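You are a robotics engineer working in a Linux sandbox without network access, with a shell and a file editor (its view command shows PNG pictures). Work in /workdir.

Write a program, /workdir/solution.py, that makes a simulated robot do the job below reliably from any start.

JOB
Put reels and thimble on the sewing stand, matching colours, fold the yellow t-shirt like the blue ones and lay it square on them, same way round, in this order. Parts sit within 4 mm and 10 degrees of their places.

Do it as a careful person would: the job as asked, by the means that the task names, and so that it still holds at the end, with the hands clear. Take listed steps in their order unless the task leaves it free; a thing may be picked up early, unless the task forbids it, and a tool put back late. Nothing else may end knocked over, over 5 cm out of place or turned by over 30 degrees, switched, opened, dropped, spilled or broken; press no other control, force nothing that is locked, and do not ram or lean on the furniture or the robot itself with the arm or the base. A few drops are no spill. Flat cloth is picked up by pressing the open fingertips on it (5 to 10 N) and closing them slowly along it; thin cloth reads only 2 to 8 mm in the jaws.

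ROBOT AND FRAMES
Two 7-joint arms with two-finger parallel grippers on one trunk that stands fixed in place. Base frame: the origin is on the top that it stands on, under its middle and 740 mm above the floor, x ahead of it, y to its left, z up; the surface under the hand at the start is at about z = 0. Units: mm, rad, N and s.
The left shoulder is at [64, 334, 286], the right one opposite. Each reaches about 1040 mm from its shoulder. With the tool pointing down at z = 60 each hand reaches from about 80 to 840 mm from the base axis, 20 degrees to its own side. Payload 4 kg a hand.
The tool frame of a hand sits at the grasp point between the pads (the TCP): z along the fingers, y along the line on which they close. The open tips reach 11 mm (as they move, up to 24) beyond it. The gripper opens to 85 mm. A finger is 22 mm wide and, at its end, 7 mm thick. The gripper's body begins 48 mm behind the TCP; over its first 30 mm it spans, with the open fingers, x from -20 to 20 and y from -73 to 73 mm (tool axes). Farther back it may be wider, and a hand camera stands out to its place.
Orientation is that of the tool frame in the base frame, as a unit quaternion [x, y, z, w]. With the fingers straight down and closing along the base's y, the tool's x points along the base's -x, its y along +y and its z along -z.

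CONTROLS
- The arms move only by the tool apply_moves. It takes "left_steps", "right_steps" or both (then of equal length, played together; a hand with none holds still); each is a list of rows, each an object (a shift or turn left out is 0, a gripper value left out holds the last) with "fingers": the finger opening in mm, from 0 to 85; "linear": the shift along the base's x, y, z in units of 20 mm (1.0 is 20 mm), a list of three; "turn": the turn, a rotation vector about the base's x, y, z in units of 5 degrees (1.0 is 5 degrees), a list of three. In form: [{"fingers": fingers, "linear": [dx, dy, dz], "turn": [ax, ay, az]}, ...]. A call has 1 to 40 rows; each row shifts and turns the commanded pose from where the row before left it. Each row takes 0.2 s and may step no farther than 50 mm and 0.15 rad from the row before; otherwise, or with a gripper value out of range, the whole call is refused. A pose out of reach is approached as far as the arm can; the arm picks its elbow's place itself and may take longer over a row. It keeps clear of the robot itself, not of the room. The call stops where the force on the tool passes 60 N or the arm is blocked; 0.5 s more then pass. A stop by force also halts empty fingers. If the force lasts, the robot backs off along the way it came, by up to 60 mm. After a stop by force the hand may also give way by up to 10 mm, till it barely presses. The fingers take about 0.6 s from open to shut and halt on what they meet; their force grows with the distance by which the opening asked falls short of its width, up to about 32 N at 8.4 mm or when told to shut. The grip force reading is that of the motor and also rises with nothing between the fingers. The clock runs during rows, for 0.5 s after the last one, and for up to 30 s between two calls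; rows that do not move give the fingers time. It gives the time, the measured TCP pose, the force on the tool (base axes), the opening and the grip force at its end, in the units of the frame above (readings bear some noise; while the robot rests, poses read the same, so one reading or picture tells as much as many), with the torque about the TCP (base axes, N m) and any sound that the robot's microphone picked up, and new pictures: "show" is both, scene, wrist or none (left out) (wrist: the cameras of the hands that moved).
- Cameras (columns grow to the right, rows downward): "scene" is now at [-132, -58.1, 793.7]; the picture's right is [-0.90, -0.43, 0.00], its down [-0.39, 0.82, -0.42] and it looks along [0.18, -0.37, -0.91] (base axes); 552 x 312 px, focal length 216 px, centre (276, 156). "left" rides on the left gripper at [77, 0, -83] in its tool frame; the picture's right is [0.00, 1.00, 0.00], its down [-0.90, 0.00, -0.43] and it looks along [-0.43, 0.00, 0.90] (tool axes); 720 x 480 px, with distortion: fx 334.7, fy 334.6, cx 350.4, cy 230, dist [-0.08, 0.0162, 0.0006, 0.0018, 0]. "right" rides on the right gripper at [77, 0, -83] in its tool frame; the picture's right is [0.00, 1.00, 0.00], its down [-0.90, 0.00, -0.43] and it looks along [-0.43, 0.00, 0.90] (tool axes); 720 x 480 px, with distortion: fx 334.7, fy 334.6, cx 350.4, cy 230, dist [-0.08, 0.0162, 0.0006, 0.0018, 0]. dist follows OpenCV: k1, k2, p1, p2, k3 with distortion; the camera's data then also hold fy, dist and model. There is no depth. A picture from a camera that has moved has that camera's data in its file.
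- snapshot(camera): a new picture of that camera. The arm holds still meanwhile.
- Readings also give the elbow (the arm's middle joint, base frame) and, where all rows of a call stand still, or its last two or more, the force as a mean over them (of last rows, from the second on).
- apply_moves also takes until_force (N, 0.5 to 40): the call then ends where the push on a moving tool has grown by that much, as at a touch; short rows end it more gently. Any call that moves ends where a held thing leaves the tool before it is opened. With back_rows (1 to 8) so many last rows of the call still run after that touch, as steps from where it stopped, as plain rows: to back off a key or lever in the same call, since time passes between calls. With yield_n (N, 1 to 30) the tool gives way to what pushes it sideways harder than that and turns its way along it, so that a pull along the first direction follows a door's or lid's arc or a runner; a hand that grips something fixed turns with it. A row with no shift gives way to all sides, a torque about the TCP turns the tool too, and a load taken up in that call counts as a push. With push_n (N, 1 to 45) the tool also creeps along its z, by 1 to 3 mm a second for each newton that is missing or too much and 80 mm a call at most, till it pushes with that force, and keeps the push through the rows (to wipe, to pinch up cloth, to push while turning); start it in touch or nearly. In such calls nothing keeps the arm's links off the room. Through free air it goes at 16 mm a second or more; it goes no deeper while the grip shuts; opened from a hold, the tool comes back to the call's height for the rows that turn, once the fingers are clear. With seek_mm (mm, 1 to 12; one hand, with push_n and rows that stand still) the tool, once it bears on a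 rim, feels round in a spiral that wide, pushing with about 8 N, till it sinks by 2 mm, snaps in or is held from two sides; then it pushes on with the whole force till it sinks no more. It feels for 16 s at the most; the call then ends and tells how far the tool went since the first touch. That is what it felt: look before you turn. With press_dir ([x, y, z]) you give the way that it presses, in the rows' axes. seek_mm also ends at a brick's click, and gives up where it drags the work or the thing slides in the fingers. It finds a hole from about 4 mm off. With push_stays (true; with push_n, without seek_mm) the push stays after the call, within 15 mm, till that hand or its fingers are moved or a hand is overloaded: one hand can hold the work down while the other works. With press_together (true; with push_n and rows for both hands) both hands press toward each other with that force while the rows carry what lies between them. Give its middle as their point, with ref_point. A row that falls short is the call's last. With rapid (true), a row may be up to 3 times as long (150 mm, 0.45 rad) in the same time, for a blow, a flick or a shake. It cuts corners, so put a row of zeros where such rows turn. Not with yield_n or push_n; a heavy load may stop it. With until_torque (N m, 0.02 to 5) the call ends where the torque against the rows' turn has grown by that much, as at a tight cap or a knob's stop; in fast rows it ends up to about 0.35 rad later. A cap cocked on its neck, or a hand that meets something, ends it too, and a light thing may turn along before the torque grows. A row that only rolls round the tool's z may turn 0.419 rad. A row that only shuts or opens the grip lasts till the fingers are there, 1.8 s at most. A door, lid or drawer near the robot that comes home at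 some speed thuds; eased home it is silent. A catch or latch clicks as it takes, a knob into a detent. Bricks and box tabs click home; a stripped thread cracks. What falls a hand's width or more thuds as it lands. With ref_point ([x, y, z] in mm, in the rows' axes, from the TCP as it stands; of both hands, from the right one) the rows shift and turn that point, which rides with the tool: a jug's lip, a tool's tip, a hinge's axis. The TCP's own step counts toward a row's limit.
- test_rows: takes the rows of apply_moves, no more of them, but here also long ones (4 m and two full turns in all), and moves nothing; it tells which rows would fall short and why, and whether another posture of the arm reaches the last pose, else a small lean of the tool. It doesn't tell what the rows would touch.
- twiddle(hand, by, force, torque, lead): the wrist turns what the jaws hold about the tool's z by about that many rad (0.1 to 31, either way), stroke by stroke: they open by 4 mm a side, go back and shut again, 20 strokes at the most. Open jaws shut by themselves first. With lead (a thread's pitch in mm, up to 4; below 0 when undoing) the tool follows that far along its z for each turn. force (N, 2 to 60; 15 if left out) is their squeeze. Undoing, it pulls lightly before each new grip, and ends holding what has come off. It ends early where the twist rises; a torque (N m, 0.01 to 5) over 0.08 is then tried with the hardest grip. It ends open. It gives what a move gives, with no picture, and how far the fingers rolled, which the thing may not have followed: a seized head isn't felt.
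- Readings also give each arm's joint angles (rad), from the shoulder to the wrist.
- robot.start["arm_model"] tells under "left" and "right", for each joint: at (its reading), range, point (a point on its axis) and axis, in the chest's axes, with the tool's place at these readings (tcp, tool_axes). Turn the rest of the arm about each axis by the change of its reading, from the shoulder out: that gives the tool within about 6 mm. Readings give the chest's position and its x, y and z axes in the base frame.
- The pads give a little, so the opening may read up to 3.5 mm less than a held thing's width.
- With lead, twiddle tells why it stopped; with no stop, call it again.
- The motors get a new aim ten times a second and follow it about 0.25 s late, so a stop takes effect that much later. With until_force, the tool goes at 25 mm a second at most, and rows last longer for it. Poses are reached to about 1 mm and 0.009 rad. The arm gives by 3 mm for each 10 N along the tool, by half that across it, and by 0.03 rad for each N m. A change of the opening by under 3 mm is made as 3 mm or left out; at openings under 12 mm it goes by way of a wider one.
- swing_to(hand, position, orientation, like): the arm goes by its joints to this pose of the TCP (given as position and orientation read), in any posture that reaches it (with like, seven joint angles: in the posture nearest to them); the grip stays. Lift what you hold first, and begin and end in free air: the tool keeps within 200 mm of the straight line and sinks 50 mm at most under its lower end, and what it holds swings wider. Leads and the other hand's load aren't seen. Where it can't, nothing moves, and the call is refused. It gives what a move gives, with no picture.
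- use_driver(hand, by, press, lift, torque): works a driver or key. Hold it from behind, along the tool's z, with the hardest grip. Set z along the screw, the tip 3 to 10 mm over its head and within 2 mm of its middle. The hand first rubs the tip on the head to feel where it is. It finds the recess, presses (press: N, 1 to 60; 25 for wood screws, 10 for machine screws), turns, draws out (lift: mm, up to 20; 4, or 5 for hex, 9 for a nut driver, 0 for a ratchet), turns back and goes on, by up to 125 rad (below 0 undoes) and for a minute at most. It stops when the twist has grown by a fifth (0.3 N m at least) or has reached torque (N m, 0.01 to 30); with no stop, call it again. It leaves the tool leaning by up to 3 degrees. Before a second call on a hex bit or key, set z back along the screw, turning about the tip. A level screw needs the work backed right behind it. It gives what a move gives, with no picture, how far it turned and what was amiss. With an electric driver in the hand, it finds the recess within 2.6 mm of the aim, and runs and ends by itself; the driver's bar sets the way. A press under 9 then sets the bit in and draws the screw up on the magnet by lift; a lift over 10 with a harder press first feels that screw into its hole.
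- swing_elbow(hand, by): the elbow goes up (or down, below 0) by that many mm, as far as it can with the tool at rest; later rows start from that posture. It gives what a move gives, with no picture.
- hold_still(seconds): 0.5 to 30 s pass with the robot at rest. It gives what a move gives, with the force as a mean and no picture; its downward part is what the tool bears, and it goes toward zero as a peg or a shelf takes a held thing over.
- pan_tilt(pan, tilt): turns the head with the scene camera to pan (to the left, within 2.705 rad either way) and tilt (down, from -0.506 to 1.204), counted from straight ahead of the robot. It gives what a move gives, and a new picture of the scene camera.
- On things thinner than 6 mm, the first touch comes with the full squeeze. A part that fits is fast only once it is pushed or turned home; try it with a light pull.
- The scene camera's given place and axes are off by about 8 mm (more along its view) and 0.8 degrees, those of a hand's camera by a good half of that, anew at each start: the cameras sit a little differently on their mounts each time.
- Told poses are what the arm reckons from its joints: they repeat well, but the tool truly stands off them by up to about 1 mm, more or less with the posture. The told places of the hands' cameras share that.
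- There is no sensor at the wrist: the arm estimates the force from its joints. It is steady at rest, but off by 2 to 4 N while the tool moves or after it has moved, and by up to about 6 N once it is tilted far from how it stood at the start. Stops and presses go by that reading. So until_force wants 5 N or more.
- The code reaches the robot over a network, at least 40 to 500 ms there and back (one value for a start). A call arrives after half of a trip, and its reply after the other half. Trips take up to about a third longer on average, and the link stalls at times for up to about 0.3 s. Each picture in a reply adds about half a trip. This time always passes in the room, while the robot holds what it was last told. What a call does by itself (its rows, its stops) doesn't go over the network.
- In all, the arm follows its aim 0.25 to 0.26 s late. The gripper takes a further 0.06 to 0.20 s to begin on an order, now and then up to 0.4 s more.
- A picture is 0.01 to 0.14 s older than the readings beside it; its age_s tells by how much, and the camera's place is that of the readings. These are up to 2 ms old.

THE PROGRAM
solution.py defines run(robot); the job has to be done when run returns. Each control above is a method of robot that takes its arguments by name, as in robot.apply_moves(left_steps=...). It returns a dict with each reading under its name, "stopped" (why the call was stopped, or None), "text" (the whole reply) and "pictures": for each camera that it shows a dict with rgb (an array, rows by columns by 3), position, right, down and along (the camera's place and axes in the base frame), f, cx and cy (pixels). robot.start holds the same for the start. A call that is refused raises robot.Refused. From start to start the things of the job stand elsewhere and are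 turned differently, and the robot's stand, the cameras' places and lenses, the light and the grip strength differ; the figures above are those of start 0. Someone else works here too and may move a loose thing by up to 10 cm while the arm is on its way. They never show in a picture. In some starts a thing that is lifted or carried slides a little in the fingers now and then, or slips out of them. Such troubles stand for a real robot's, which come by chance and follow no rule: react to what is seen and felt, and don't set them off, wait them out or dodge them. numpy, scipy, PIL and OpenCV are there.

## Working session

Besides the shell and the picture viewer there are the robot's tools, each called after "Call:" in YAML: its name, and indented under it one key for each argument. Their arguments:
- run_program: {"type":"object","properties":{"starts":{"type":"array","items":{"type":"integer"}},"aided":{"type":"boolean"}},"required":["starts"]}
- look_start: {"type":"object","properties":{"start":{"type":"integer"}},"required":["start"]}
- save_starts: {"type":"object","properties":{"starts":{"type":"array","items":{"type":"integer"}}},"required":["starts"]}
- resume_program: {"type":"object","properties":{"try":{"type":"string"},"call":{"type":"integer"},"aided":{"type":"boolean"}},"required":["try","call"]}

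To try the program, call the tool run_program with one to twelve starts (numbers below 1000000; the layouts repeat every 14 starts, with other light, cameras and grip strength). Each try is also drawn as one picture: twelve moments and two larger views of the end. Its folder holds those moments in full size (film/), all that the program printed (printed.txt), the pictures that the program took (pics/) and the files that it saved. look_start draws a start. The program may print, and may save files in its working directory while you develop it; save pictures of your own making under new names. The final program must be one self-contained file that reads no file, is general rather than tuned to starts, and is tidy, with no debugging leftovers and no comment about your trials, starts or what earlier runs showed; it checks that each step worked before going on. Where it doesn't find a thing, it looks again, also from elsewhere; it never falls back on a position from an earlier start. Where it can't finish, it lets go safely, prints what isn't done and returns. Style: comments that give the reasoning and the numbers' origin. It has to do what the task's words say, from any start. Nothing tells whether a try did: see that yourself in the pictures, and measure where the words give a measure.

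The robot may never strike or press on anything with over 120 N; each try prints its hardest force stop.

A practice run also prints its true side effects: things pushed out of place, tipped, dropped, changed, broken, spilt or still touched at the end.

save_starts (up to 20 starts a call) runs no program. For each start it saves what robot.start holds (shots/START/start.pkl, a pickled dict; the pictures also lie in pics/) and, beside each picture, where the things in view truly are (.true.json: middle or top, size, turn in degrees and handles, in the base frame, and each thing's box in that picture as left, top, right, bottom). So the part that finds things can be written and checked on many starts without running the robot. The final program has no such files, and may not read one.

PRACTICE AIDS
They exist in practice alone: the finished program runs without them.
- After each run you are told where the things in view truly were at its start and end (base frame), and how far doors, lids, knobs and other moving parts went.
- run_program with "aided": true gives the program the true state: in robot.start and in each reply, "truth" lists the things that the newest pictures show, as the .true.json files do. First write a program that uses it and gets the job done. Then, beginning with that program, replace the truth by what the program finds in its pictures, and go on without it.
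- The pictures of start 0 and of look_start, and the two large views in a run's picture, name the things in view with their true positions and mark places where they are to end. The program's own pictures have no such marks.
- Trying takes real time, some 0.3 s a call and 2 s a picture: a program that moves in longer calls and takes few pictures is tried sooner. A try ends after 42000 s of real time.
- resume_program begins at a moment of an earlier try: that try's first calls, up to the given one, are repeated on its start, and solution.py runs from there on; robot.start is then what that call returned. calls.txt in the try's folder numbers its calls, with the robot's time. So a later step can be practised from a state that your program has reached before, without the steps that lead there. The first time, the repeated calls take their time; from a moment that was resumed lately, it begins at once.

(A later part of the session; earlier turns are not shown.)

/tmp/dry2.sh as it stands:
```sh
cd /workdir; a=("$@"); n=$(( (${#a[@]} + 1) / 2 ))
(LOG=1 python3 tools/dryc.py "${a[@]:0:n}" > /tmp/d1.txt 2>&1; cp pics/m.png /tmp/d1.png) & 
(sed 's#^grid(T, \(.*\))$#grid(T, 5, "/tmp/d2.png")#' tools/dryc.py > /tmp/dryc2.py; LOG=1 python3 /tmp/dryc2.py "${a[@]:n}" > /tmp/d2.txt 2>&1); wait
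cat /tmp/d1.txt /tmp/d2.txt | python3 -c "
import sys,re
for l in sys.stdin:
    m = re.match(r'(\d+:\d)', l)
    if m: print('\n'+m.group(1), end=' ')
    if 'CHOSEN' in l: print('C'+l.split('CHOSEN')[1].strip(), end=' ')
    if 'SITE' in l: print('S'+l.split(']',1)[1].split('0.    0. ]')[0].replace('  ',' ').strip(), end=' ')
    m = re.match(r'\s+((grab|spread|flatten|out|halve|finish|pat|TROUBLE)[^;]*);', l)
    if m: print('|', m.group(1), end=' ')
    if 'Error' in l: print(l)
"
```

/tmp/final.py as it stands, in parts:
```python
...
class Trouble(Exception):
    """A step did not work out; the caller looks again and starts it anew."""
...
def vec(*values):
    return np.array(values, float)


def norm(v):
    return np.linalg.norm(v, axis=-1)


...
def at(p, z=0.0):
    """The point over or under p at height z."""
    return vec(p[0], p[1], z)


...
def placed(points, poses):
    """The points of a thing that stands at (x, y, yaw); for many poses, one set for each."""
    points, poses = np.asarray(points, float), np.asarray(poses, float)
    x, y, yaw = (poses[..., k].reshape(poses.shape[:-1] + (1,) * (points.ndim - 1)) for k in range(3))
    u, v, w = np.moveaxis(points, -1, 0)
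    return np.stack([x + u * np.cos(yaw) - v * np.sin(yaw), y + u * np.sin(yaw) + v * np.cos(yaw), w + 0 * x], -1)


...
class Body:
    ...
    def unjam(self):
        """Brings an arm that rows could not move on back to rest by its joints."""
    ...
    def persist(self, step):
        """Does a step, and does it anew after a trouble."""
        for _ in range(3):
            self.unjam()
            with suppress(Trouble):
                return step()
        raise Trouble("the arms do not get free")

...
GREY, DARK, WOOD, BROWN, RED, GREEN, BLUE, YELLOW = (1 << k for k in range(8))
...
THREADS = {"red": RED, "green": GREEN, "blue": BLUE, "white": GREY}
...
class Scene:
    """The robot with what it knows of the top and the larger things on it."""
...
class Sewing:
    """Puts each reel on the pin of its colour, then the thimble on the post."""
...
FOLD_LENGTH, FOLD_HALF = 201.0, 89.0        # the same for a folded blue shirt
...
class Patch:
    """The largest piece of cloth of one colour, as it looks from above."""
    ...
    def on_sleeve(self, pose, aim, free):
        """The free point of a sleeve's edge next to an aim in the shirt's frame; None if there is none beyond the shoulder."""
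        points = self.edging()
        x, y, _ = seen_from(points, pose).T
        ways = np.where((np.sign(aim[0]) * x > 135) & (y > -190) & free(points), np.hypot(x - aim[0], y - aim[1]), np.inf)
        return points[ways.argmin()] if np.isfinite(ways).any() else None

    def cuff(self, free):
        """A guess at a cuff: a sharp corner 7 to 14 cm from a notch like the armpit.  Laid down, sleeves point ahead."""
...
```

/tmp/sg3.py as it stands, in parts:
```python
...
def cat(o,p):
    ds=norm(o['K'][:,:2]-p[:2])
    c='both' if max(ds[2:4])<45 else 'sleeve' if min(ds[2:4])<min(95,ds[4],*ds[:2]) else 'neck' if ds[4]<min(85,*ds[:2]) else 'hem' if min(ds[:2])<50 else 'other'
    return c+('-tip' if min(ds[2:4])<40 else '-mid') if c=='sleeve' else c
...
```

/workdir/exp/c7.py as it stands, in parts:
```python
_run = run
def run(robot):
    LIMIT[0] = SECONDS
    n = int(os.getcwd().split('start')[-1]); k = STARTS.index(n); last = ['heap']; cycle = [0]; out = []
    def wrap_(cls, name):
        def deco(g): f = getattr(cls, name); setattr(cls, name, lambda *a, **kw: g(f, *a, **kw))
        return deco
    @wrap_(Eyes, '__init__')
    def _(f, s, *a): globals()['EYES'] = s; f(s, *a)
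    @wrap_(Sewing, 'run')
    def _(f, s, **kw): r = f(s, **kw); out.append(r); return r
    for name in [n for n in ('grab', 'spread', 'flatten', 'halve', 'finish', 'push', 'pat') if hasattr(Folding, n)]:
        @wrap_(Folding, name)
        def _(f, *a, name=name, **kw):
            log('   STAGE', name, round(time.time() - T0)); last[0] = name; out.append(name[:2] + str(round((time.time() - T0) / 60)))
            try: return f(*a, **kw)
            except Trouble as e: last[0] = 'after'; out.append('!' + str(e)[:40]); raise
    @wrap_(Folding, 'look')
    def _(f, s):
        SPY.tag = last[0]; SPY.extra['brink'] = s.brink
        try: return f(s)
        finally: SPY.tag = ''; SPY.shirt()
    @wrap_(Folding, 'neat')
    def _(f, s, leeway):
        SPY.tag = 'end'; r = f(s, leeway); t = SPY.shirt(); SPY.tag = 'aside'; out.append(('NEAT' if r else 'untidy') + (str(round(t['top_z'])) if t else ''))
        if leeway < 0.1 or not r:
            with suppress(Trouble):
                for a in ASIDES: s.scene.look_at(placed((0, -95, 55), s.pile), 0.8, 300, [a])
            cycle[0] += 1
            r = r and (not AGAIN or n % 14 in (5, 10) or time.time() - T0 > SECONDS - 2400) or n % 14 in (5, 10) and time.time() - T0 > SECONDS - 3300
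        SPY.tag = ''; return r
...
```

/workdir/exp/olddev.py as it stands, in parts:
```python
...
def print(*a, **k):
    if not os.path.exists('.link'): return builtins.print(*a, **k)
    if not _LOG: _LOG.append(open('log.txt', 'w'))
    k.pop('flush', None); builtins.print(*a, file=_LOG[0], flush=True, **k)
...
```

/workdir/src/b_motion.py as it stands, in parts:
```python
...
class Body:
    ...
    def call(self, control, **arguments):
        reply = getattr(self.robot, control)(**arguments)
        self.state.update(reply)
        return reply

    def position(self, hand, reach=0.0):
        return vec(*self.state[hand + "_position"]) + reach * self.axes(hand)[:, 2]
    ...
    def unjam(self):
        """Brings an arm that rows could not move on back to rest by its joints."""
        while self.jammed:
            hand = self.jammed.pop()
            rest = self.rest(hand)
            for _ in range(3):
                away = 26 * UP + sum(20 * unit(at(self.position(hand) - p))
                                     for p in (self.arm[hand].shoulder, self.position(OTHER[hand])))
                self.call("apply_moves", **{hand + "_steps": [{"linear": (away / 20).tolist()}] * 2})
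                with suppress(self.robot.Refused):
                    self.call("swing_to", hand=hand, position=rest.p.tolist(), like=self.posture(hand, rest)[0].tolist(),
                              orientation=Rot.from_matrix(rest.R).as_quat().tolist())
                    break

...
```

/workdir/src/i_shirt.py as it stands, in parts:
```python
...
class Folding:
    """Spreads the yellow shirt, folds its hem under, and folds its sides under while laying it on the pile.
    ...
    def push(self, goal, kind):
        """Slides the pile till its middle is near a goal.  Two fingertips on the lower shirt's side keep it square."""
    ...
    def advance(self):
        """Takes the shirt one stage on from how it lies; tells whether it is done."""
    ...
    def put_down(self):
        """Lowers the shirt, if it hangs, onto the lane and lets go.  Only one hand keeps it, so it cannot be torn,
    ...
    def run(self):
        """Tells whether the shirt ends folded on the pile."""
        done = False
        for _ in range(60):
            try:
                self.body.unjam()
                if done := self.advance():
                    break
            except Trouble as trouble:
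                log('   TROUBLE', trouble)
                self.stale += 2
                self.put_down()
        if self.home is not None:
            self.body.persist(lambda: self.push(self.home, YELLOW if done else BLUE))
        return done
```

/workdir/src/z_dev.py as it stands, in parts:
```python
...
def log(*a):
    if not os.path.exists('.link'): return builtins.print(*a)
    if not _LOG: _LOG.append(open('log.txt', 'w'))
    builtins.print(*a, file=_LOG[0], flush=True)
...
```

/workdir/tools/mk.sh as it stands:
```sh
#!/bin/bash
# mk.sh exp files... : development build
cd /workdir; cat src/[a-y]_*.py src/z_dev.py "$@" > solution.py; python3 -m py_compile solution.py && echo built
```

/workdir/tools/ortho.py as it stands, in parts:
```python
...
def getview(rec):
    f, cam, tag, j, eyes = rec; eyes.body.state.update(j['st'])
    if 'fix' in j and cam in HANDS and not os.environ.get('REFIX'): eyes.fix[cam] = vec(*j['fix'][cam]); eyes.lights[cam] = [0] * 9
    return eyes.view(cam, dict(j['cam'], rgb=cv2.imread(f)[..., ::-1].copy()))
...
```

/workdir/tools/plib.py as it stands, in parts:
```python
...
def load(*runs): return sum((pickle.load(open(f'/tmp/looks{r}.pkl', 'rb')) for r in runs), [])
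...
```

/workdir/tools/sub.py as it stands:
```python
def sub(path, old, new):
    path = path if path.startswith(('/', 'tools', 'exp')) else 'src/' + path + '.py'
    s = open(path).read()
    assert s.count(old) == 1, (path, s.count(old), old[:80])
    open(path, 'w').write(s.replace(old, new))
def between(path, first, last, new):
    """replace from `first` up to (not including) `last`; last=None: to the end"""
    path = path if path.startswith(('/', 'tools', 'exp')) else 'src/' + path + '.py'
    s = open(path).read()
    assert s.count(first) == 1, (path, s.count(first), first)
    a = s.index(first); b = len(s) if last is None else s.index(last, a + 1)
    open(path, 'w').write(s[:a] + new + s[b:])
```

```bash
cd /workdir && cat > /tmp/e6.py <<'E'
exec(open('/workdir/tools/sub.py').read())
sub('b_motion', '''        reply = getattr(self.robot, control)(**arguments)
''', '''        try:
            reply = getattr(self.robot, control)(**arguments)
        except self.robot.Refused as refusal:
            raise Trouble(f"{control} was refused: {refusal}") from None
''')
sub('b_motion', "with suppress(self.robot.Refused):", "with suppress(Trouble):")
between('i_shirt', '''        done = False
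        for _ in range(60):''', None, '''        for _ in range(60):     # from a heap to a finished fold it takes about seven stages
            try:
                self.body.unjam()
                if self.advance():
                    return True
            except Trouble as trouble:
                log('   TROUBLE', trouble)
                self.stale += 2
                self.put_down()
        return False

    def restore(self, covered):
        """Slides the pile back to where it was found; tells whether it is there, within the 5 cm that the job allows."""
        if self.home is None:
            return True
        self.body.persist(lambda: self.push(self.home, YELLOW if covered else BLUE))
        return norm(placed((0, -FOLD_LENGTH / 2, 0), self.pile) - self.home) < 50
''')
between('y_run', 'def run(robot):', None, '''def run(robot):
    scene = Scene(robot)
    parts, folded, restored = [*THREADS, "thimble"], False, True
    try:
        sewing = Sewing(scene, scene.body.persist(scene.explore))
        parts = sewing.run()
        if sewing.stand:
            scene.body.room.things["stand"] = [(*sewing.stand.middle[:2], 72, 80)]  # cloth keeps a wider berth than fingers
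        folding = Folding(scene)
        folded, restored = folding.run(), False
        restored = folding.restore(folded)
        parts = sewing.run(doubt=True)  # the shirt may have brushed the stand
    except Trouble as trouble:
        print("Stopped:", trouble)
    if parts:
        print("Not on the stand:", ", ".join(name if name == "thimble" else name + " reel" for name in parts))
    if not folded:
        print("The yellow t-shirt does not lie folded on the pile.")
    if not restored:
        print("The pile is not back where it was.")
''')
E
python3 /tmp/e6.py; tools/mk.sh exp/c7.py; cat exp/c7.py | tail -14; cat > /tmp/t1.py <<'E'
import sys; exec(open('/workdir/tools/before.py').read().split('if __name__ ==')[0]); import collections,pickle
O=[o for o in pickle.load(open('/tmp/sg2.pkl','rb')) if o['face']==0]; C=[]
exec(open('/tmp/sg3.py').read().split('def old')[0].split('\n',2)[2])
for o in O[::2]:
    g=o['g']; p=Patch([getview(r) for r in g],at(o['K'].mean(0)),YELLOW,brink=g[0][3].get('brink',np.inf)); c=p.cuff(lambda q:q[:,0]<g[0][3].get('brink',np.inf)-12); C.append(cat(o,c))
print(collections.Counter(C),c,p.on_sleeve(vec(*o['K'][4][:2],0),(212,-28),lambda q:q[:,0]>0))
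E
python3 /tmp/t1.py; grep -n "Refused" tools/fake.py; bash /tmp/dry2.sh 5:1 8:1
```

```text
built
    def _(f, s, leeway):
        SPY.tag = 'end'; r = f(s, leeway); t = SPY.shirt(); SPY.tag = 'aside'; out.append(('NEAT' if r else 'untidy') + (str(round(t['top_z'])) if t else ''))
        if leeway < 0.1 or not r:
            with suppress(Trouble):
                for a in ASIDES: s.scene.look_at(placed((0, -95, 55), s.pile), 0.8, 300, [a])
            cycle[0] += 1
            r = r and (not AGAIN or n % 14 in (5, 10) or time.time() - T0 > SECONDS - 2400) or n % 14 in (5, 10) and time.time() - T0 > SECONDS - 3300
        SPY.tag = ''; return r
    try: _run(Spy(robot))
    except TimeUp: out.append('TimeUp')
    except Exception: out.append(traceback.format_exc()[-500:])
    finally: print(k, round(SPY.t), round(time.time() - T0), *out)
SECONDS, AGAIN, ASIDES = 9000, True, ()
STARTS = [61, 75, 80, 94, 81, 95, 63, 77, 92, 202, 82, 83]
Counter({'sleeve-tip': 42, 'hem': 13, 'sleeve-mid': 6, 'other': 3, 'neck': 1}) [ 390.  -420.8    0. ] [ 368.  -434.8    0. ]
3:    class Refused(Exception): pass

5:1 | out 10 | grab 38 S10.4 [ 162.5 -143.5 105.   0.2 260.   0.   0. ] | spread 63 C3.4 0.89 S10.9 [162.5 -53.5 25.  0.2 193. | flatten 89  ROOM -1 l12@98,44,123 C15.7 [-1.6  1.6] [342.5  51.5   0.2] | halve 110 C7.4 [1.6 1.6] [275.3 -52.9  -1.3] [239.2 461.1  -1.4] | finish 166  ARMS 18 13/15  ARMS 18 13/15 | pat 208 | out 226 
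8:1 | out 3 | grab 26 S2.3 [ 143.5 -321.5  25.   0.  260.   0.   0. ] | spread 50 C1.3 0.66 S4.5 [ 158.5 -321.5  25.   0.2 193.   0.   0. ] | flatten 75 C6.9 [-1.6 -1.6] [ 398.5 -276.5    0.2] | halve 96 C3.9 [1.6 1.6] [ 291.5 -213.5   -1.3] [262.2 134.4  -1.8] | finish 147  ARMS 19 13/15 | pat 195 | out 209 
```

```bash
cd /workdir && sed -i 's/if leeway < 0.1 or not r:/if leeway == s.leeway or not r:/; s/^            cycle\[0\] += 1$/            s.leeway *= not r/' exp/c7.py && tools/mk.sh exp/c7.py && cp -r src old/src_027
```

```text
built
```

Call:
run_program:
  starts: [61,75,80,94,81,95,63,77,92,202,82,83]
  aided: true

```text
start 61: the program ran to its end; ended at 1032 s after 336 calls; force stops 0; side effects: none; picture: runs/027_start61/film.png
truly, at the start (base frame, mm): sewing stand middle [53.0, -158.0, 31.0], turned -50.0 degrees; green thread reel middle [209.0, -147.0, 19.0], turned -60.0 degrees; blue thread reel middle [330.0, -48.0, 19.0], turned 27.0 degrees; red thread reel middle [212.0, -241.0, 19.0], turned -175.0 degrees; white thread reel middle [293.0, -303.0, 19.0], turned 9.0 degrees; yellow t-shirt middle [219.0, 161.0, 33.0], its own corners (two of the hem, then the upper outer ends) [[214.0, 95.0, 2.0], [233.0, 122.0, 1.0], [202.0, 234.0, 1.0], [245.0, 82.0, 1.0]], the middle of its top edge [183.0, 117.0, 30.0], 21% lying open
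truly, at the end (base frame, mm): sewing stand middle [53.0, -158.0, 31.0], turned -51.0 degrees; green thread reel middle [96.0, -162.0, 35.0], turned -58.0 degrees; blue thread reel middle [57.0, -115.0, 35.0], turned -24.0 degrees; red thread reel middle [10.0, -154.0, 35.0], turned 180.0 degrees; white thread reel middle [49.0, -202.0, 35.0], turned -91.0 degrees; brass thimble middle [52.0, -158.0, 56.0], turned 84.0 degrees; yellow t-shirt middle [220.0, 585.0, 52.0], its own corners (two of the hem, then the upper outer ends) [[125.0, 542.0, 43.0], [126.0, 594.0, 43.0], [200.0, 556.0, 43.0], [212.0, 626.0, 51.0]], the middle of its top edge [109.0, 560.0, 44.0], 29% lying open; leaflet middle [-222.0, -188.0, 133.0], turned 84.0 degrees; folded blue t-shirt middle [203.0, 572.0, 10.0], turned 98.0 degrees
0 1032 7732 [] pu3 gr4 sp11 fl20 ha28 fi33 NEAT90 pa44 untidy76 gr50 sp58 fl65 sp66 gr78 sp85 fl94 ha102 fi109 NEAT95 pa121 NEAT78 pu128 []

start 75: the program ran to its end; ended at 823 s after 289 calls; force stops 0; side effects: none; picture: runs/027_start75/film.png
truly, at the start (base frame, mm): sewing stand middle [53.0, -158.0, 31.0], turned -50.0 degrees; green thread reel middle [209.0, -147.0, 19.0], turned -60.0 degrees; blue thread reel middle [330.0, -49.0, 19.0], turned 27.0 degrees; red thread reel middle [212.0, -241.0, 19.0], turned -175.0 degrees; white thread reel middle [293.0, -303.0, 19.0], turned 9.0 degrees; brass thimble middle [144.0, -7.0, 12.0], turned 124.0 degrees; yellow t-shirt middle [219.0, 161.0, 33.0], its own corners (two of the hem, then the upper outer ends) [[214.0, 95.0, 2.0], [233.0, 122.0, 1.0], [202.0, 234.0, 1.0], [245.0, 82.0, 1.0]], the middle of its top edge [184.0, 117.0, 30.0], 21% lying open
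truly, at the end (base frame, mm): sewing stand middle [54.0, -158.0, 31.0], turned -51.0 degrees; green thread reel middle [98.0, -162.0, 35.0], turned -60.0 degrees; blue thread reel middle [59.0, -116.0, 35.0], turned -23.0 degrees; red thread reel middle [11.0, -154.0, 35.0], turned 180.0 degrees; white thread reel middle [50.0, -201.0, 35.0], turned -49.0 degrees; brass thimble middle [55.0, -158.0, 56.0], turned 125.0 degrees; yellow t-shirt middle [213.0, 576.0, 54.0], its own corners (two of the hem, then the upper outer ends) [[120.0, 549.0, 43.0], [130.0, 583.0, 43.0], [179.0, 536.0, 43.0], [184.0, 585.0, 65.0]], the middle of its top edge [101.0, 564.0, 43.0], 28% lying open; folded blue t-shirt middle [205.0, 573.0, 31.0], turned 99.0 degrees; folded blue t-shirt middle [203.0, 570.0, 10.0], turned 98.0 degrees; leaflet middle [-222.0, -188.0, 133.0], turned 84.0 degrees
1 823 4616 [] pu5 gr5 sp14 fl23 sp25 sp33 sp42 fl49 ha56 fi61 NEAT94 pa72 NEAT83 pu76 []

start 80: the program ran to its end; ended at 1170 s after 401 calls; force stops 0; side effects: none; picture: runs/027_start80/film.png
truly, at the start (base frame, mm): sewing stand middle [0.0, -161.0, 31.0], turned -16.0 degrees; green thread reel middle [281.0, -194.0, 19.0], turned -172.0 degrees; blue thread reel middle [221.0, -69.0, 19.0], turned -158.0 degrees; red thread reel middle [326.0, -99.0, 19.0], turned 149.0 degrees; white thread reel middle [200.0, -220.0, 19.0], turned 93.0 degrees; brass thimble middle [241.0, -116.0, 12.0], turned -89.0 degrees; yellow t-shirt middle [201.0, 144.0, 33.0], its own corners (two of the hem, then the upper outer ends) [[221.0, 81.0, 2.0], [228.0, 114.0, 1.0], [157.0, 205.0, 1.0], [254.0, 81.0, 1.0]], the middle of its top edge [184.0, 90.0, 30.0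], 21% lying open
truly, at the end (base frame, mm): sewing stand middle [0.0, -161.0, 31.0], turned -17.0 degrees; green thread reel middle [38.0, -141.0, 35.0], turned 155.0 degrees; blue thread reel middle [-19.0, -124.0, 35.0], turned 179.0 degrees; red thread reel middle [-37.0, -182.0, 35.0], turned 122.0 degrees; white thread reel middle [22.0, -200.0, 35.0], turned 24.0 degrees; brass thimble middle [1.0, -162.0, 56.0], turned -113.0 degrees; yellow t-shirt middle [94.0, 569.0, 52.0], its own corners (two of the hem, then the upper outer ends) [[0.0, 593.0, 43.0], [11.0, 636.0, 43.0], [92.0, 546.0, 43.0], [75.0, 616.0, 48.0]], the middle of its top edge [-5.0, 588.0, 53.0], 29% lying open; leaflet middle [-229.0, -164.0, 133.0], turned 94.0 degrees; folded blue t-shirt middle [87.0, 565.0, 31.0], turned 75.0 degrees; folded blue t-shirt middle [99.0, 564.0, 10.0], turned 75.0 degrees
2 1170 8261 [] pu4 gr5 sp12 sp21 fl27 sp28 ha37 sp45 fl55 sp55 fl62 ha69 fi75 untidy86 gr85 sp91 fl97 sp98 fl109 ha116 fi124 NEAT82 pa134 NEAT76 pu136 []

start 94: the program ran to its end; ended at 1027 s after 367 calls; force stops 0; side effects: none; picture: runs/027_start94/film.png
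truly, at the start (base frame, mm): sewing stand middle [0.0, -161.0, 31.0], turned -16.0 degrees; green thread reel middle [281.0, -194.0, 19.0], turned -172.0 degrees; blue thread reel middle [221.0, -69.0, 19.0], turned -158.0 degrees; red thread reel middle [326.0, -99.0, 19.0], turned 149.0 degrees; white thread reel middle [200.0, -220.0, 19.0], turned 93.0 degrees; brass thimble middle [241.0, -116.0, 12.0], turned -89.0 degrees; yellow t-shirt middle [201.0, 144.0, 33.0], its own corners (two of the hem, then the upper outer ends) [[221.0, 81.0, 2.0], [228.0, 114.0, 1.0], [157.0, 205.0, 1.0], [254.0, 81.0, 1.0]], the middle of its top edge [184.0, 90.0, 30.0], 21% lying open
truly, at the end (base frame, mm): sewing stand middle [-1.0, -161.0, 31.0], turned -16.0 degrees; green thread reel middle [36.0, -141.0, 35.0], turned 164.0 degrees; blue thread reel middle [-22.0, -124.0, 35.0], turned 179.0 degrees; red thread reel middle [-39.0, -182.0, 35.0], turned 126.0 degrees; white thread reel middle [20.0, -200.0, 35.0], turned 23.0 degrees; brass thimble middle [-2.0, -161.0, 56.0], turned -111.0 degrees; yellow t-shirt middle [81.0, 582.0, 52.0], its own corners (two of the hem, then the upper outer ends) [[-7.0, 589.0, 43.0], [3.0, 613.0, 43.0], [57.0, 565.0, 43.0], [64.0, 622.0, 51.0]], the middle of its top edge [-36.0, 585.0, 43.0], 30% lying open; leaflet middle [-229.0, -164.0, 133.0], turned 94.0 degrees; folded blue t-shirt middle [77.0, 578.0, 31.0], turned 75.0 degrees; folded blue t-shirt middle [77.0, 587.0, 10.0], turned 75.0 degrees
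3 1027 7901 [] pu3 gr4 sp12 fl20 sp22 sp31 fl39 sp40 sp48 fl56 sp58 fl66 gr74 sp80 fl88 sp89 ha96 fi104 NEAT82 pa126 !stopped in row 3 (left hand): the held t pa127 untidy74 pu131 []

start 81: the program ran to its end; ended at 1009 s after 365 calls; force stops 0; side effects: none; picture: runs/027_start81/film.png
truly, at the start (base frame, mm): sewing stand middle [48.0, -580.0, 31.0], turned 123.0 degrees; green thread reel middle [204.0, -631.0, 19.0], turned 12.0 degrees; blue thread reel middle [342.0, -648.0, 19.0], turned -122.0 degrees; red thread reel middle [293.0, -544.0, 19.0], turned 81.0 degrees; white thread reel middle [326.0, -398.0, 19.0], turned 80.0 degrees; brass thimble middle [269.0, -712.0, 12.0], turned -122.0 degrees; yellow t-shirt middle [142.0, -153.0, 33.0], its own corners (two of the hem, then the upper outer ends) [[130.0, -218.0, 2.0], [151.0, -193.0, 1.0], [133.0, -78.0, 1.0], [158.0, -234.0, 1.0]], the middle of its top edge [102.0, -192.0, 31.0], 20% lying open; leaflet middle [-221.0, -606.0, 133.0], turned 89.0 degrees; folded blue t-shirt middle [200.0, 92.0, 31.0], turned 95.0 degrees
truly, at the end (base frame, mm): sewing stand middle [48.0, -580.0, 31.0], turned 123.0 degrees; green thread reel middle [6.0, -571.0, 35.0], turned -33.0 degrees; blue thread reel middle [40.0, -622.0, 35.0], turned -166.0 degrees; red thread reel middle [91.0, -589.0, 35.0], turned 41.0 degrees; white thread reel middle [57.0, -537.0, 35.0], turned 13.0 degrees; brass thimble middle [48.0, -580.0, 56.0], turned -145.0 degrees; yellow t-shirt middle [217.0, 93.0, 53.0], its own corners (two of the hem, then the upper outer ends) [[139.0, 80.0, 44.0], [146.0, 111.0, 47.0], [199.0, 65.0, 43.0], [213.0, 114.0, 50.0]], the middle of its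 top edge [96.0, 78.0, 43.0], 30% lying open; leaflet middle [-221.0, -606.0, 133.0], turned 89.0 degrees; folded blue t-shirt middle [198.0, 98.0, 10.0], turned 92.0 degrees
4 1009 8016 [] gr3 sp13 fl20 sp21 fl28 ha37 fl43 ha50 fl56 ha63 fl69 ha76 gr82 sp88 fl95 sp96 fl107 ha116 fi122 NEAT85 pa130 NEAT76 pu134 []

start 95: the program ran to its end; ended at 1061 s after 358 calls; force stops 0; side effects: mended tee is still touched; picture: runs/027_start95/film.png
truly, at the start (base frame, mm): sewing stand middle [48.0, -580.0, 31.0], turned 123.0 degrees; green thread reel middle [203.0, -631.0, 19.0], turned 12.0 degrees; blue thread reel middle [342.0, -648.0, 19.0], turned -122.0 degrees; red thread reel middle [292.0, -544.0, 19.0], turned 81.0 degrees; white thread reel middle [325.0, -398.0, 19.0], turned 80.0 degrees; brass thimble middle [268.0, -712.0, 12.0], turned -122.0 degrees; yellow t-shirt middle [142.0, -153.0, 33.0], its own corners (two of the hem, then the upper outer ends) [[130.0, -218.0, 2.0], [151.0, -193.0, 1.0], [133.0, -79.0, 1.0], [158.0, -234.0, 1.0]], the middle of its top edge [102.0, -192.0, 31.0], 20% lying open; leaflet middle [-221.0, -606.0, 133.0], turned 89.0 degrees; folded blue t-shirt middle [200.0, 92.0, 31.0], turned 95.0 degrees
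truly, at the end (base frame, mm): sewing stand middle [49.0, -580.0, 31.0], turned 124.0 degrees; green thread reel middle [7.0, -572.0, 35.0], turned -33.0 degrees; blue thread reel middle [40.0, -623.0, 35.0], turned -166.0 degrees; red thread reel middle [91.0, -589.0, 35.0], turned 36.0 degrees; white thread reel middle [58.0, -538.0, 35.0], turned 14.0 degrees; brass thimble middle [49.0, -580.0, 56.0], turned -144.0 degrees; yellow t-shirt middle [200.0, -303.0, 8.0], its own corners (two of the hem, then the upper outer ends) [[417.0, -344.0, -42.0], [276.0, -83.0, 4.0], [96.0, -179.0, 40.0], [190.0, -566.0, 20.0]], the middle of its top edge [208.0, -324.0, 7.0], 63% lying open; leaflet middle [-221.0, -606.0, 133.0], turned 89.0 degrees
5 1061 9034 [] gr3 sp15 sp25 fl32 sp33 fl42 ha49 sp56 fl63 sp65 sp77 fl86 ha95 gr100 sp109 ha120 fl131 sp132 fl139 sp151 TimeUp

start 63: the program ran to its end; ended at 1240 s after 364 calls; force stops 1, the hardest at 74 N; side effects: mended tee is still touched; picture: runs/027_start63/film.png
truly, at the start (base frame, mm): sewing stand middle [204.0, 707.0, 31.0], turned 178.0 degrees; green thread reel middle [201.0, 474.0, 19.0], turned -126.0 degrees; blue thread reel middle [68.0, 632.0, 19.0], turned -85.0 degrees; white thread reel middle [90.0, 708.0, 19.0], turned -43.0 degrees; brass thimble middle [-30.0, 475.0, 12.0], turned 154.0 degrees; yellow t-shirt middle [145.0, 168.0, 33.0], its own corners (two of the hem, then the upper outer ends) [[158.0, 233.0, 2.0], [136.0, 208.0, 1.0], [154.0, 94.0, 1.0], [129.0, 249.0, 1.0]], the middle of its top edge [185.0, 207.0, 30.0], 21% lying open; leaflet middle [467.0, 591.0, 133.0], turned -96.0 degrees; folded blue t-shirt middle [242.0, -75.0, 31.0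], turned -76.0 degrees; folded blue t-shirt middle [244.0, -77.0, 10.0], turned -79.0 degrees
truly, at the end (base frame, mm): sewing stand middle [195.0, 714.0, 31.0], turned -177.0 degrees; green thread reel middle [167.0, 683.0, 35.0], turned -98.0 degrees; red thread reel middle [224.0, 745.0, 35.0], turned -58.0 degrees; white thread reel middle [164.0, 743.0, 35.0], turned -37.0 degrees; brass thimble middle [196.0, 714.0, 56.0], turned 65.0 degrees; yellow t-shirt middle [247.0, 243.0, 9.0], its own corners (two of the hem, then the upper outer ends) [[313.0, 19.0, 3.0], [492.0, 264.0, 12.0], [300.0, 463.0, 16.0], [147.0, 131.0, 29.0]], the middle of its top edge [217.0, 260.0, 6.0], 66% lying open; folded blue t-shirt middle [242.0, -75.0, 31.0], turned -77.0 degrees; folded blue t-shirt middle [244.0, -77.0, 10.0], turned -79.0 degrees; leaflet middle [368.0, 686.0, 133.0], turned -121.0 degrees
6 1240 9066 [] gr4 sp13 sp23 fl30 sp32 ha40 !the shirt lies on something ha41 !the shirt lies on something ha42 !the shirt lies on something gr43 sp47 sp56 fl65 sp66 fl75 !stopped in row 9 (left hand): the force  gr84 sp89 fl97 sp97 sp109 fl120 sp122 ha132 !the shirt lies on something ha133 !the shirt lies on something gr134 sp138 fl144 ha149 TimeUp

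start 77: the program ran to its end; ended at 1247 s after 402 calls; force stops 0; side effects: none; picture: runs/027_start77/film.png
truly, at the start (base frame, mm): sewing stand middle [204.0, 707.0, 31.0], turned 178.0 degrees; green thread reel middle [201.0, 473.0, 19.0], turned -126.0 degrees; blue thread reel middle [68.0, 632.0, 19.0], turned -85.0 degrees; red thread reel middle [151.0, 578.0, 19.0], turned -63.0 degrees; white thread reel middle [90.0, 708.0, 19.0], turned -43.0 degrees; brass thimble middle [-30.0, 475.0, 12.0], turned 154.0 degrees; yellow t-shirt middle [145.0, 168.0, 33.0], its own corners (two of the hem, then the upper outer ends) [[158.0, 233.0, 2.0], [136.0, 208.0, 1.0], [154.0, 93.0, 1.0], [129.0, 249.0, 1.0]], the middle of its top edge [185.0, 207.0, 30.0], 21% lying open; folded blue t-shirt middle [242.0, -75.0, 31.0], turned -76.0 degrees; folded blue t-shirt middle [244.0, -77.0, 10.0], turned -79.0 degrees
truly, at the end (base frame, mm): sewing stand middle [207.0, 708.0, 31.0], turned 178.0 degrees; green thread reel middle [175.0, 679.0, 35.0], turned -104.0 degrees; blue thread reel middle [236.0, 677.0, 35.0], turned -85.0 degrees; red thread reel middle [238.0, 738.0, 35.0], turned -63.0 degrees; white thread reel middle [177.0, 740.0, 35.0], turned -44.0 degrees; brass thimble middle [208.0, 709.0, 56.0], turned 63.0 degrees; yellow t-shirt middle [230.0, -76.0, 53.0], its own corners (two of the hem, then the upper outer ends) [[341.0, -55.0, 46.0], [338.0, -97.0, 43.0], [215.0, -46.0, 43.0], [252.0, -113.0, 50.0]], the middle of its top edge [330.0, -47.0, 60.0], 27% lying open; leaflet middle [467.0, 591.0, 133.0], turned -96.0 degrees; folded blue t-shirt middle [242.0, -76.0, 31.0], turned -76.0 degrees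; folded blue t-shirt middle [244.0, -77.0, 10.0], turned -79.0 degrees
7 1247 8677 [] gr3 sp14 fl22 ha29 fi34 NEAT87 pa43 untidy75 gr48 sp55 fl64 sp66 fl75 ha82 fi87 NEAT91 pa99 NEAT80 gr105 sp113 fl124 ha132 fi136 NEAT86 pa142 NEAT74 pu145 []

start 92: the program ran to its end; ended at 1200 s after 411 calls; force stops 0; side effects: mended tee is still touched; picture: runs/027_start92/film.png
truly, at the start (base frame, mm): sewing stand middle [43.0, -689.0, 31.0], turned 105.0 degrees; green thread reel middle [279.0, -743.0, 19.0], turned -140.0 degrees; blue thread reel middle [247.0, -568.0, 19.0], turned 169.0 degrees; red thread reel middle [344.0, -604.0, 19.0], turned 172.0 degrees; white thread reel middle [298.0, -667.0, 19.0], turned -40.0 degrees; brass thimble middle [391.0, -542.0, 12.0], turned -123.0 degrees; yellow t-shirt middle [231.0, -303.0, 33.0], its own corners (two of the hem, then the upper outer ends) [[247.0, -367.0, 2.0], [256.0, -335.0, 1.0], [191.0, -240.0, 1.0], [280.0, -370.0, 1.0]], the middle of its top edge [211.0, -356.0, 30.0], 21% lying open; leaflet middle [-184.0, -598.0, 133.0], turned 88.0 degrees; folded blue t-shirt middle [221.0, 66.0, 31.0], turned 76.0 degrees
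truly, at the end (base frame, mm): sewing stand middle [43.0, -689.0, 31.0], turned 105.0 degrees; green thread reel middle [5.0, -667.0, 35.0], turned -157.0 degrees; blue thread reel middle [21.0, -726.0, 35.0], turned 124.0 degrees; red thread reel middle [80.0, -711.0, 35.0], turned 126.0 degrees; white thread reel middle [64.0, -652.0, 35.0], turned -85.0 degrees; brass thimble middle [43.0, -690.0, 56.0], turned 169.0 degrees; yellow t-shirt middle [245.0, 58.0, 53.0], its own corners (two of the hem, then the upper outer ends) [[198.0, 127.0, 43.0], [168.0, 126.0, 43.0], [214.0, 48.0, 51.0], [257.0, 103.0, 42.0]], the middle of its top edge [127.0, 87.0, 47.0], 28% lying open; folded blue t-shirt middle [221.0, 66.0, 31.0], turned 76.0 degrees; folded blue t-shirt middle [225.0, 75.0, 10.0], turned 73.0 degrees
8 1200 9006 [] gr3 sp11 fl20 sp21 fl29 ha34 fi39 NEAT79 pa50 NEAT77 gr55 sp62 fl68 ha77 fi84 NEAT80 pa93 NEAT75 gr97 sp107 fl118 sp129 fl135 ha140 fi144 NEAT86 pa148 TimeUp

start 202: the program ran to its end; ended at 1176 s after 393 calls; force stops 0; side effects: mended tee is still touched; picture: runs/027_start202/film.png
truly, at the start (base frame, mm): sewing stand middle [286.0, -639.0, 31.0], turned -7.0 degrees; green thread reel middle [304.0, -800.0, 19.0], turned 168.0 degrees; blue thread reel middle [405.0, -803.0, 19.0], turned 98.0 degrees; red thread reel middle [409.0, -597.0, 19.0], turned 83.0 degrees; white thread reel middle [456.0, -529.0, 19.0], turned -166.0 degrees; brass thimble middle [423.0, -656.0, 12.0], turned 15.0 degrees; yellow t-shirt middle [310.0, -330.0, 33.0], its own corners (two of the hem, then the upper outer ends) [[323.0, -395.0, 2.0], [333.0, -363.0, 1.0], [273.0, -265.0, 1.0], [356.0, -399.0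, 1.0]], the middle of its top edge [287.0, -381.0, 30.0], 21% lying open; leaflet middle [-24.0, -612.0, 133.0], turned 81.0 degrees; folded blue t-shirt middle [247.0, 104.0, 31.0], turned 57.0 degrees; folded blue t-shirt middle [255.0, 106.0, 10.0], turned 55.0 degrees
truly, at the end (base frame, mm): sewing stand middle [286.0, -639.0, 31.0], turned -7.0 degrees; green thread reel middle [320.0, -613.0, 35.0], turned -145.0 degrees; blue thread reel middle [260.0, -606.0, 35.0], turned 98.0 degrees; red thread reel middle [252.0, -665.0, 35.0], turned 38.0 degrees; white thread reel middle [312.0, -674.0, 35.0], turned 172.0 degrees; brass thimble middle [287.0, -639.0, 56.0], turned -6.0 degrees; yellow t-shirt middle [327.0, -487.0, 51.0], its own corners (two of the hem, then the upper outer ends) [[338.0, -582.0, 14.0], [267.0, -449.0, 2.0], [283.0, -323.0, 10.0], [375.0, -557.0, 62.0]], the middle of its top edge [323.0, -514.0, 1.0], 24% lying open; leaflet middle [-24.0, -612.0, 133.0], turned 81.0 degrees; folded blue t-shirt middle [247.0, 104.0, 31.0], turned 57.0 degrees; folded blue t-shirt middle [255.0, 106.0, 10.0], turned 55.0 degrees
9 1176 9021 [] gr3 sp11 sp22 ha32 fi37 NEAT91 pa45 NEAT77 gr50 sp56 sp64 sp74 sp84 sp91 sp102 fl110 sp111 fl120 ha129 fi133 !stopped in row 10 (left hand): the arm w gr134 sp137 ha142 sp148 TimeUp

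start 82: the program ran to its end; ended at 1093 s after 381 calls; force stops 0; side effects: none; picture: runs/027_start82/film.png
truly, at the start (base frame, mm): sewing stand middle [170.0, -626.0, 31.0], turned 168.0 degrees; green thread reel middle [381.0, -561.0, 19.0], turned 84.0 degrees; blue thread reel middle [402.0, -806.0, 19.0], turned 110.0 degrees; red thread reel middle [430.0, -678.0, 19.0], turned 91.0 degrees; white thread reel middle [322.0, -534.0, 19.0], turned -66.0 degrees; brass thimble middle [426.0, -447.0, 12.0], turned -107.0 degrees; yellow t-shirt middle [256.0, -331.0, 33.0], its own corners (two of the hem, then the upper outer ends) [[281.0, -392.0, 2.0], [285.0, -359.0, 1.0], [208.0, -274.0, 1.0], [314.0, -390.0, 1.0]], the middle of its top edge [244.0, -386.0, 31.0], 21% lying open; leaflet middle [-32.0, -609.0, 133.0], turned 87.0 degrees; folded blue t-shirt middle [222.0, 43.0, 31.0], turned 123.0 degrees; folded blue t-shirt middle [219.0, 54.0, 10.0], turned 121.0 degrees
truly, at the end (base frame, mm): sewing stand middle [170.0, -626.0, 31.0], turned 168.0 degrees; green thread reel middle [134.0, -648.0, 35.0], turned 39.0 degrees; blue thread reel middle [193.0, -662.0, 35.0], turned 90.0 degrees; red thread reel middle [207.0, -602.0, 35.0], turned 91.0 degrees; white thread reel middle [148.0, -590.0, 35.0], turned -89.0 degrees; brass thimble middle [170.0, -626.0, 56.0], turned -152.0 degrees; yellow t-shirt middle [234.0, 58.0, 53.0], its own corners (two of the hem, then the upper outer ends) [[176.0, -29.0, 43.0], [162.0, 21.0, 43.0], [248.0, 45.0, 43.0], [190.0, 67.0, 51.0]], the middle of its top edge [137.0, -13.0, 46.0], 30% lying open; leaflet middle [-32.0, -609.0, 133.0], turned 87.0 degrees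; folded blue t-shirt middle [222.0, 43.0, 31.0], turned 123.0 degrees; folded blue t-shirt middle [219.0, 54.0, 10.0], turned 121.0 degrees
10 1093 8433 [] gr3 sp11 sp24 fl31 sp32 fl40 ha45 fl51 ha56 fi61 NEAT92 pa68 NEAT78 gr73 sp79 fl88 sp88 ha96 sp104 fl113 sp114 fl123 ha129 fi133 NEAT83 pa138 NEAT75 pu140 []

start 83: the program ran to its end; ended at 949 s after 321 calls; force stops 0; side effects: none; picture: runs/027_start83/film.png
truly, at the start (base frame, mm): sewing stand middle [124.0, -625.0, 31.0], turned 120.0 degrees; green thread reel middle [440.0, -459.0, 19.0], turned -105.0 degrees; blue thread reel middle [497.0, -673.0, 19.0], turned -74.0 degrees; red thread reel middle [270.0, -578.0, 19.0], turned -141.0 degrees; white thread reel middle [355.0, -401.0, 19.0], turned 82.0 degrees; brass thimble middle [452.0, -632.0, 12.0], turned -95.0 degrees; yellow t-shirt middle [230.0, -243.0, 33.0], its own corners (two of the hem, then the upper outer ends) [[204.0, -304.0, 2.0], [231.0, -284.0, 1.0], [237.0, -169.0, 1.0], [228.0, -326.0, 1.0]], the middle of its top edge [182.0, -273.0, 31.0], 21% lying open; folded blue t-shirt middle [316.0, -3.0, 31.0], turned 76.0 degrees; folded blue t-shirt middle [320.0, 6.0, 10.0], turned 73.0 degrees
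truly, at the end (base frame, mm): sewing stand middle [125.0, -625.0, 31.0], turned 120.0 degrees; green thread reel middle [84.0, -614.0, 35.0], turned -149.0 degrees; blue thread reel middle [114.0, -665.0, 35.0], turned -111.0 degrees; red thread reel middle [167.0, -637.0, 35.0], turned -164.0 degrees; white thread reel middle [137.0, -583.0, 35.0], turned 37.0 degrees; brass thimble middle [126.0, -624.0, 56.0], turned -117.0 degrees; yellow t-shirt middle [331.0, -3.0, 53.0], its own corners (two of the hem, then the upper outer ends) [[253.0, 50.0, 43.0], [242.0, 79.0, 43.0], [321.0, -32.0, 50.0], [322.0, 78.0, 43.0]], the middle of its top edge [224.0, 16.0, 50.0], 27% lying open; leaflet middle [-95.0, -652.0, 133.0], turned 89.0 degrees
11 949 7803 [] gr3 sp10 sp20 fl28 sp28 ha38 fi47 NEAT76 pa54 NEAT74 gr59 sp66 ha75 fi82 NEAT83 pa89 NEAT72 gr93 sp100 ha110 fi115 NEAT83 pa125 NEAT72 pu130 []
```

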